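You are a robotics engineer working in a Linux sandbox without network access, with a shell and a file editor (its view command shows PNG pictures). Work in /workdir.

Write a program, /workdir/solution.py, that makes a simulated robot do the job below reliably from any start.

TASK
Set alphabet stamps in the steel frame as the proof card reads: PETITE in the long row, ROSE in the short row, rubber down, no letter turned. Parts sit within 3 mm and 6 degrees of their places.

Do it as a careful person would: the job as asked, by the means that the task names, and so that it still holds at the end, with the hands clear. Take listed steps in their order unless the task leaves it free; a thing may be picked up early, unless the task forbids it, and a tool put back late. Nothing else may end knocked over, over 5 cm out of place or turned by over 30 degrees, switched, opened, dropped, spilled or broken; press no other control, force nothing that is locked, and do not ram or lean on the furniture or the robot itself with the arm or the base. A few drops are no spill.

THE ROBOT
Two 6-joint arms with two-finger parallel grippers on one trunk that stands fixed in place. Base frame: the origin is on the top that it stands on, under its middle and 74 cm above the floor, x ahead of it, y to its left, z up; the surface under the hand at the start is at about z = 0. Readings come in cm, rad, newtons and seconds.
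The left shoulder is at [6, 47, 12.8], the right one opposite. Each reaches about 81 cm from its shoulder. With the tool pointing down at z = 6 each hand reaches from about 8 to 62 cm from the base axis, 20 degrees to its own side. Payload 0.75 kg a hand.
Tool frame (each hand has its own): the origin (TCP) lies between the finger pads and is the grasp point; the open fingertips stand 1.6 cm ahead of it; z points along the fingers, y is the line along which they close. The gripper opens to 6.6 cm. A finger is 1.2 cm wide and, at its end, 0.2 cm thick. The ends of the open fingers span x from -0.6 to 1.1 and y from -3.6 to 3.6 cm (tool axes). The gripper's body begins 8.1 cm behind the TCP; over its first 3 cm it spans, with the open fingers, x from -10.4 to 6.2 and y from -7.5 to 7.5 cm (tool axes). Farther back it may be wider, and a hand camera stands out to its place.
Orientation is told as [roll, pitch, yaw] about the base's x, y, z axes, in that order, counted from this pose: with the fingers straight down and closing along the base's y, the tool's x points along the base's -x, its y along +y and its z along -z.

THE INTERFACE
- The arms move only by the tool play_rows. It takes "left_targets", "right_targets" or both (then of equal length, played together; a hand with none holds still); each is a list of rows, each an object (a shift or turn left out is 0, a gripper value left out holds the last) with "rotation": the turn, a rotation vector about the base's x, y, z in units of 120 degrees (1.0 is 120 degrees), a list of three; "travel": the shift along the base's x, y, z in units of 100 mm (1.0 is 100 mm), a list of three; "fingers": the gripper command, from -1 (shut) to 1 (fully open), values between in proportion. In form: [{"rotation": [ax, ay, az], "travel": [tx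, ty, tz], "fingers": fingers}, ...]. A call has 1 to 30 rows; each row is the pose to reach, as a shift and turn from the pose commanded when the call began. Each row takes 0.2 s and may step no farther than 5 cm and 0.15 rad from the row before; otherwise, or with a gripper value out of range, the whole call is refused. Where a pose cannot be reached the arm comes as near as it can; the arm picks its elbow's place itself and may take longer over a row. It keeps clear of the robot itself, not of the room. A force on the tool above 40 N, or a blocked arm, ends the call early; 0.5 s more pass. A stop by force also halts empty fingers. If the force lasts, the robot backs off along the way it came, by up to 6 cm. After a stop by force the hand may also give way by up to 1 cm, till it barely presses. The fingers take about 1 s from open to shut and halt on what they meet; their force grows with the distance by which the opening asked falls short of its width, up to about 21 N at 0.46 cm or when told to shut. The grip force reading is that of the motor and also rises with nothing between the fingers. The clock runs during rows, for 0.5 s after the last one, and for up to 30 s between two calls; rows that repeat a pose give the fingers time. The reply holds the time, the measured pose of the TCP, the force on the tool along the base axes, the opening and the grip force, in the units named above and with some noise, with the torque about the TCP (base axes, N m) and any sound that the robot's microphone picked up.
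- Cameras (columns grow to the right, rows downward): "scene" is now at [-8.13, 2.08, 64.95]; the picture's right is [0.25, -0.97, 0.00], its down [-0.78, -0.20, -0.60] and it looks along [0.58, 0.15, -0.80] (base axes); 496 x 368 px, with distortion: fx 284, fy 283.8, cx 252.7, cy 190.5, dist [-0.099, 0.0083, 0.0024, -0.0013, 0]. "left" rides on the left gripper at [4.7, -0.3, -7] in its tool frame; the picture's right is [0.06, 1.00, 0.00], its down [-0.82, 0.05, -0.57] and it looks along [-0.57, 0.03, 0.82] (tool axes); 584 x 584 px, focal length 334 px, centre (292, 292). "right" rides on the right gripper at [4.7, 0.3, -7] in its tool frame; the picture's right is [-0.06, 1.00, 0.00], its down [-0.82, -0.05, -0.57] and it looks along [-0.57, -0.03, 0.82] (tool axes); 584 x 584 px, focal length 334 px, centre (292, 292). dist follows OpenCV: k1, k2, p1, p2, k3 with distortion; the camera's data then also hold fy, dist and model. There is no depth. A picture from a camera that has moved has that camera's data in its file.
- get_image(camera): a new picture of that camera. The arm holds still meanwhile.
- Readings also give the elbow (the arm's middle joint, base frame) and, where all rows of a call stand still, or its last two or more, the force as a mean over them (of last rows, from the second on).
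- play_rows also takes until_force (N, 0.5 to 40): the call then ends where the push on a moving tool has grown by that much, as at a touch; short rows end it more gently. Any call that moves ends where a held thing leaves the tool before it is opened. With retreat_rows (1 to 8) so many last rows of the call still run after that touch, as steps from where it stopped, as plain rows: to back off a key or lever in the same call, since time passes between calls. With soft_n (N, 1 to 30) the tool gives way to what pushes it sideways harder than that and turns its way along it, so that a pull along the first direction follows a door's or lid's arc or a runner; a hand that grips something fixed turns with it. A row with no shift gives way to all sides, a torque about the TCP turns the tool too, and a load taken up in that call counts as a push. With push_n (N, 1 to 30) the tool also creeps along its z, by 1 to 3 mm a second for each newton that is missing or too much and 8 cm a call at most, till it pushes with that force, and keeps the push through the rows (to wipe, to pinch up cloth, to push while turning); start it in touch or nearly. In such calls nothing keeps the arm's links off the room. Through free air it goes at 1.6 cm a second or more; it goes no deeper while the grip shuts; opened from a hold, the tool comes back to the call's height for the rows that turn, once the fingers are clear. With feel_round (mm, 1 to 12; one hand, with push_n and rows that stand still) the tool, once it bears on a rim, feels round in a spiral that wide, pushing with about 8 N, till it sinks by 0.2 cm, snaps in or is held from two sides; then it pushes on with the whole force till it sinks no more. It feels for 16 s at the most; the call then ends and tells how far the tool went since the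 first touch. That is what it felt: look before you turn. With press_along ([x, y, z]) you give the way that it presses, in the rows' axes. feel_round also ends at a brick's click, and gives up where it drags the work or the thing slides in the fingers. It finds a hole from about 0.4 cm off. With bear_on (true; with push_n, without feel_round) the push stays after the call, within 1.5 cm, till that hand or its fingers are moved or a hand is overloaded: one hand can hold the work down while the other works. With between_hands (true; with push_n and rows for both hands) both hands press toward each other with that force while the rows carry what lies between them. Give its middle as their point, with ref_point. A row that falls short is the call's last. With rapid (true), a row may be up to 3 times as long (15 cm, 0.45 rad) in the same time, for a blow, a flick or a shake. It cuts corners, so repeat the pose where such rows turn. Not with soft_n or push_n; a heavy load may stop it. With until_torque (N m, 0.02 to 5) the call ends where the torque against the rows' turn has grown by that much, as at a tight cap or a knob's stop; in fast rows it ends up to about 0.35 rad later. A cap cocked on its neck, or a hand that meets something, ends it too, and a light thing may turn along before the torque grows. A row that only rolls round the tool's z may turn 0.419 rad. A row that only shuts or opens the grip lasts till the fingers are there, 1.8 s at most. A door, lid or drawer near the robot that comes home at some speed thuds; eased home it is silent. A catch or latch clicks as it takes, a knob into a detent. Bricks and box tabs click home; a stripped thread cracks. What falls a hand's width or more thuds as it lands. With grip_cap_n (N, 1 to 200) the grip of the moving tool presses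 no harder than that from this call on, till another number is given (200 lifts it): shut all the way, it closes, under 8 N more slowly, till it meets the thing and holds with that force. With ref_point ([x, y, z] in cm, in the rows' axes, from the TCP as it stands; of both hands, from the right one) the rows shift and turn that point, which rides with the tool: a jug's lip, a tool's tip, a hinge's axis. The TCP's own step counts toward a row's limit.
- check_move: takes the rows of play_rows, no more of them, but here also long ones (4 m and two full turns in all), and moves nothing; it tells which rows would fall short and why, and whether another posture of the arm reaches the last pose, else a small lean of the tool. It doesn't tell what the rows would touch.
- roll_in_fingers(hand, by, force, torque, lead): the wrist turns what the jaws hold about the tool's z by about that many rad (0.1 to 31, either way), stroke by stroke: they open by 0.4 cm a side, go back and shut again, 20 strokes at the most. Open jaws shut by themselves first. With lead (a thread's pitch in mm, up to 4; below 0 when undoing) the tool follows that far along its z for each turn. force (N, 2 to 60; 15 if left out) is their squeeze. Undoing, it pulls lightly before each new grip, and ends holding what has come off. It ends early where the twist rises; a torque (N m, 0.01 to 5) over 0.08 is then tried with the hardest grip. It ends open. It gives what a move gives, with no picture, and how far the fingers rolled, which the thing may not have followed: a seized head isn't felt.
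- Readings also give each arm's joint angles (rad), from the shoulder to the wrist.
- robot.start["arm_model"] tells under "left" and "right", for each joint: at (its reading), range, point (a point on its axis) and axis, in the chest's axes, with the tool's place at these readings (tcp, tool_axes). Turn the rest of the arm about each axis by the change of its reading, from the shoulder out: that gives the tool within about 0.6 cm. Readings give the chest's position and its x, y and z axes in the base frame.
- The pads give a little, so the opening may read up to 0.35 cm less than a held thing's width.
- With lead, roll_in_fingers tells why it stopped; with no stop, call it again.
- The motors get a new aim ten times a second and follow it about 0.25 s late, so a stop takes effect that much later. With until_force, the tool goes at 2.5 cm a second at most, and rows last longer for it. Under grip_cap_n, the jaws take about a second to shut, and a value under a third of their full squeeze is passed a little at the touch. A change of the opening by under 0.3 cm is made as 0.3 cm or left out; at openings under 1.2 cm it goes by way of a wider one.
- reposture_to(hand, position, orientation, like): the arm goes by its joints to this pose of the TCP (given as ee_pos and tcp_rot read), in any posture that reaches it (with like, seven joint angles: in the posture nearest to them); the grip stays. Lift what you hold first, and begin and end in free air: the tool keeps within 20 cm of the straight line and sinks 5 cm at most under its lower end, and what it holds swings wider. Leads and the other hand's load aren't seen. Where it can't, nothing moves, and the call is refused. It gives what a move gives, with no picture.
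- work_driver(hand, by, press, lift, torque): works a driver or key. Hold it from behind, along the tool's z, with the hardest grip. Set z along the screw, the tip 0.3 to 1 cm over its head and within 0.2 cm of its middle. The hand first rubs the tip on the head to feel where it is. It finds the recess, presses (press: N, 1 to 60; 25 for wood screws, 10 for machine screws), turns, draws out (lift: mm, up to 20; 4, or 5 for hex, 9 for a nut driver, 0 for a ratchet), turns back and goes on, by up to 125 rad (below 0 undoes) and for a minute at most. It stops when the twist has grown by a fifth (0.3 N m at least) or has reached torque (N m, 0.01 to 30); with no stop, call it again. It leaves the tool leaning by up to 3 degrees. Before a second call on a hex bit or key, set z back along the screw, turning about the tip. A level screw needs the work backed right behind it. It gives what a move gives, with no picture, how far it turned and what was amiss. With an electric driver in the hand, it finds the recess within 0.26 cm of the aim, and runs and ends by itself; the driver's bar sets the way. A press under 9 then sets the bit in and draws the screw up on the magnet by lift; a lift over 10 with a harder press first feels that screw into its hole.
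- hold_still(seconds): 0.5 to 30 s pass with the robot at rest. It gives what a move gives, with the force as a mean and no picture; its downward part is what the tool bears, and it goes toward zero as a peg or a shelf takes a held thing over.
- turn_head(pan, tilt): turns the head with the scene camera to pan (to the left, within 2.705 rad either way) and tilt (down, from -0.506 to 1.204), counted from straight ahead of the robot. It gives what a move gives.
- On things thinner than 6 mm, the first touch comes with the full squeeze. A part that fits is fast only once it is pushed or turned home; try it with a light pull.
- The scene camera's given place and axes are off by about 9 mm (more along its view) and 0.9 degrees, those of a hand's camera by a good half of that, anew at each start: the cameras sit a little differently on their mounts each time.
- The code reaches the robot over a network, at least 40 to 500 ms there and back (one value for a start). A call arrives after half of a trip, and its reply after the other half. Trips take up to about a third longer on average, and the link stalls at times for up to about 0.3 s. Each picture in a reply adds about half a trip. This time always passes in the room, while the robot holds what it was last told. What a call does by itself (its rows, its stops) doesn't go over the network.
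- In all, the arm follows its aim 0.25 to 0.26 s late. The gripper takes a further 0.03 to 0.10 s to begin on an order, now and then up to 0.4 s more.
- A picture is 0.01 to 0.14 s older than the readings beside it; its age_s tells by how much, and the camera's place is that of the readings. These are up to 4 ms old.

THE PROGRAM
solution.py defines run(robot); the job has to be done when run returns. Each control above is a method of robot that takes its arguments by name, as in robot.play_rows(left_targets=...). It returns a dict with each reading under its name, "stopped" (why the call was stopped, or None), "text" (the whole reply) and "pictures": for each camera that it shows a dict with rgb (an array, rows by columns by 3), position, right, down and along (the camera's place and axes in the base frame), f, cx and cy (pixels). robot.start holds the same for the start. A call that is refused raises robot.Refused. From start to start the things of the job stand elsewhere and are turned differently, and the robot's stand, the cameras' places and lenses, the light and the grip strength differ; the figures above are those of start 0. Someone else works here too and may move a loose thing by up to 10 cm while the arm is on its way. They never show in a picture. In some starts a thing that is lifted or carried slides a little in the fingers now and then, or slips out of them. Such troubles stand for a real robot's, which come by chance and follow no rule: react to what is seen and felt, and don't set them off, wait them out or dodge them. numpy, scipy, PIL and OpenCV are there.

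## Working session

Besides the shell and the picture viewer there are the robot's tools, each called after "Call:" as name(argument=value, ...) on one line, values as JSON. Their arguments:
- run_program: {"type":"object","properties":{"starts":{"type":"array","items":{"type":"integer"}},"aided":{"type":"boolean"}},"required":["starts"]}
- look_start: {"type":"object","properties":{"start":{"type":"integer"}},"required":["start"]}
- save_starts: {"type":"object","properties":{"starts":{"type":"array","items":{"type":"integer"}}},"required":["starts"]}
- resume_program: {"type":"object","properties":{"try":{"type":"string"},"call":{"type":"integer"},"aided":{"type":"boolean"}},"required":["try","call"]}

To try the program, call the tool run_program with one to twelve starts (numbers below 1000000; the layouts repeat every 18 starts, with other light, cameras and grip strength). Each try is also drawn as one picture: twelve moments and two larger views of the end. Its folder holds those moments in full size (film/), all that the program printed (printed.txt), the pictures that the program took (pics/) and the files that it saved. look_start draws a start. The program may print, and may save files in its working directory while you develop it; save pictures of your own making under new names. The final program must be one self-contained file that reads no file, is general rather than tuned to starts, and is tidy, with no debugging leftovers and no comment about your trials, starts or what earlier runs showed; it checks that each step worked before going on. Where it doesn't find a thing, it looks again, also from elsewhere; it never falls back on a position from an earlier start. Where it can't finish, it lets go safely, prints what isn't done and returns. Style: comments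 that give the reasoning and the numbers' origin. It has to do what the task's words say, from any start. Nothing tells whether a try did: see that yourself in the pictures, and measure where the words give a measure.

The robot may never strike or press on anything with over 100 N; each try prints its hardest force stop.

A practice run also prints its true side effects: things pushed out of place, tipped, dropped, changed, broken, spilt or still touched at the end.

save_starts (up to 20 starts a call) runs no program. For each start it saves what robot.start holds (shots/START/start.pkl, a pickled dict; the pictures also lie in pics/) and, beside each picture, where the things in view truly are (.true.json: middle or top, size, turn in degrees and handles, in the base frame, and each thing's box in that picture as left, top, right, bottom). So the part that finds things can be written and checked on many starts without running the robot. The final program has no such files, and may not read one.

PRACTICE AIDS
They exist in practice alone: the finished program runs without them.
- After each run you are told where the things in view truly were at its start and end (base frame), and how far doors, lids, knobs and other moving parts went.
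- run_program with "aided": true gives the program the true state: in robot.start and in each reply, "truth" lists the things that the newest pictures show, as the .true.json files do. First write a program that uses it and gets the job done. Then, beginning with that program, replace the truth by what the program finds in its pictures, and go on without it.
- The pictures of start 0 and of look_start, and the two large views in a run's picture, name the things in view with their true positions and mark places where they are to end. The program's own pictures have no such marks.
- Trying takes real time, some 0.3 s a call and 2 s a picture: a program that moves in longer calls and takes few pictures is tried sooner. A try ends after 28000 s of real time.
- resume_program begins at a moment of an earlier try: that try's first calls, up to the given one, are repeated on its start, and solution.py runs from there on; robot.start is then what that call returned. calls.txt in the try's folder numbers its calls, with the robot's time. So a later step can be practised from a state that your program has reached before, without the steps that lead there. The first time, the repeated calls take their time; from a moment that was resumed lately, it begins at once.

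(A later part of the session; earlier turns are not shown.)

View /workdir/v/a.png

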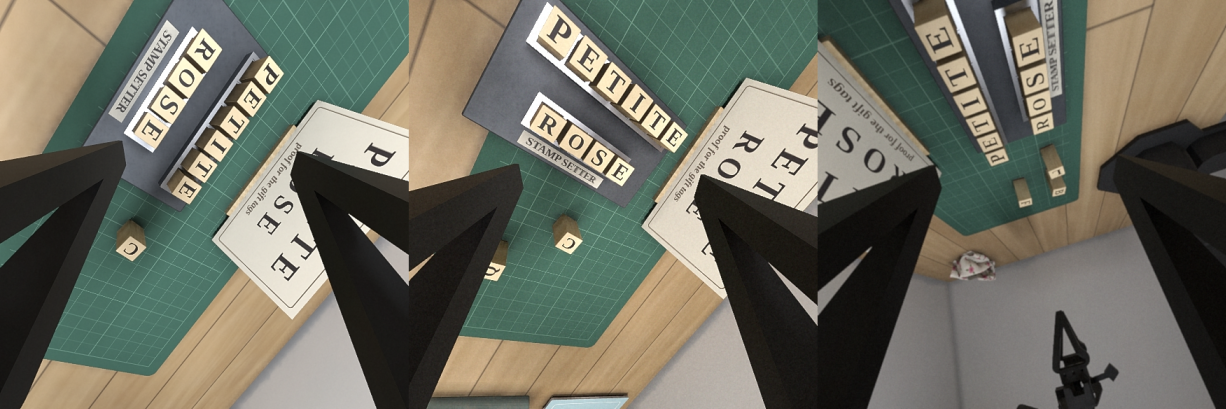

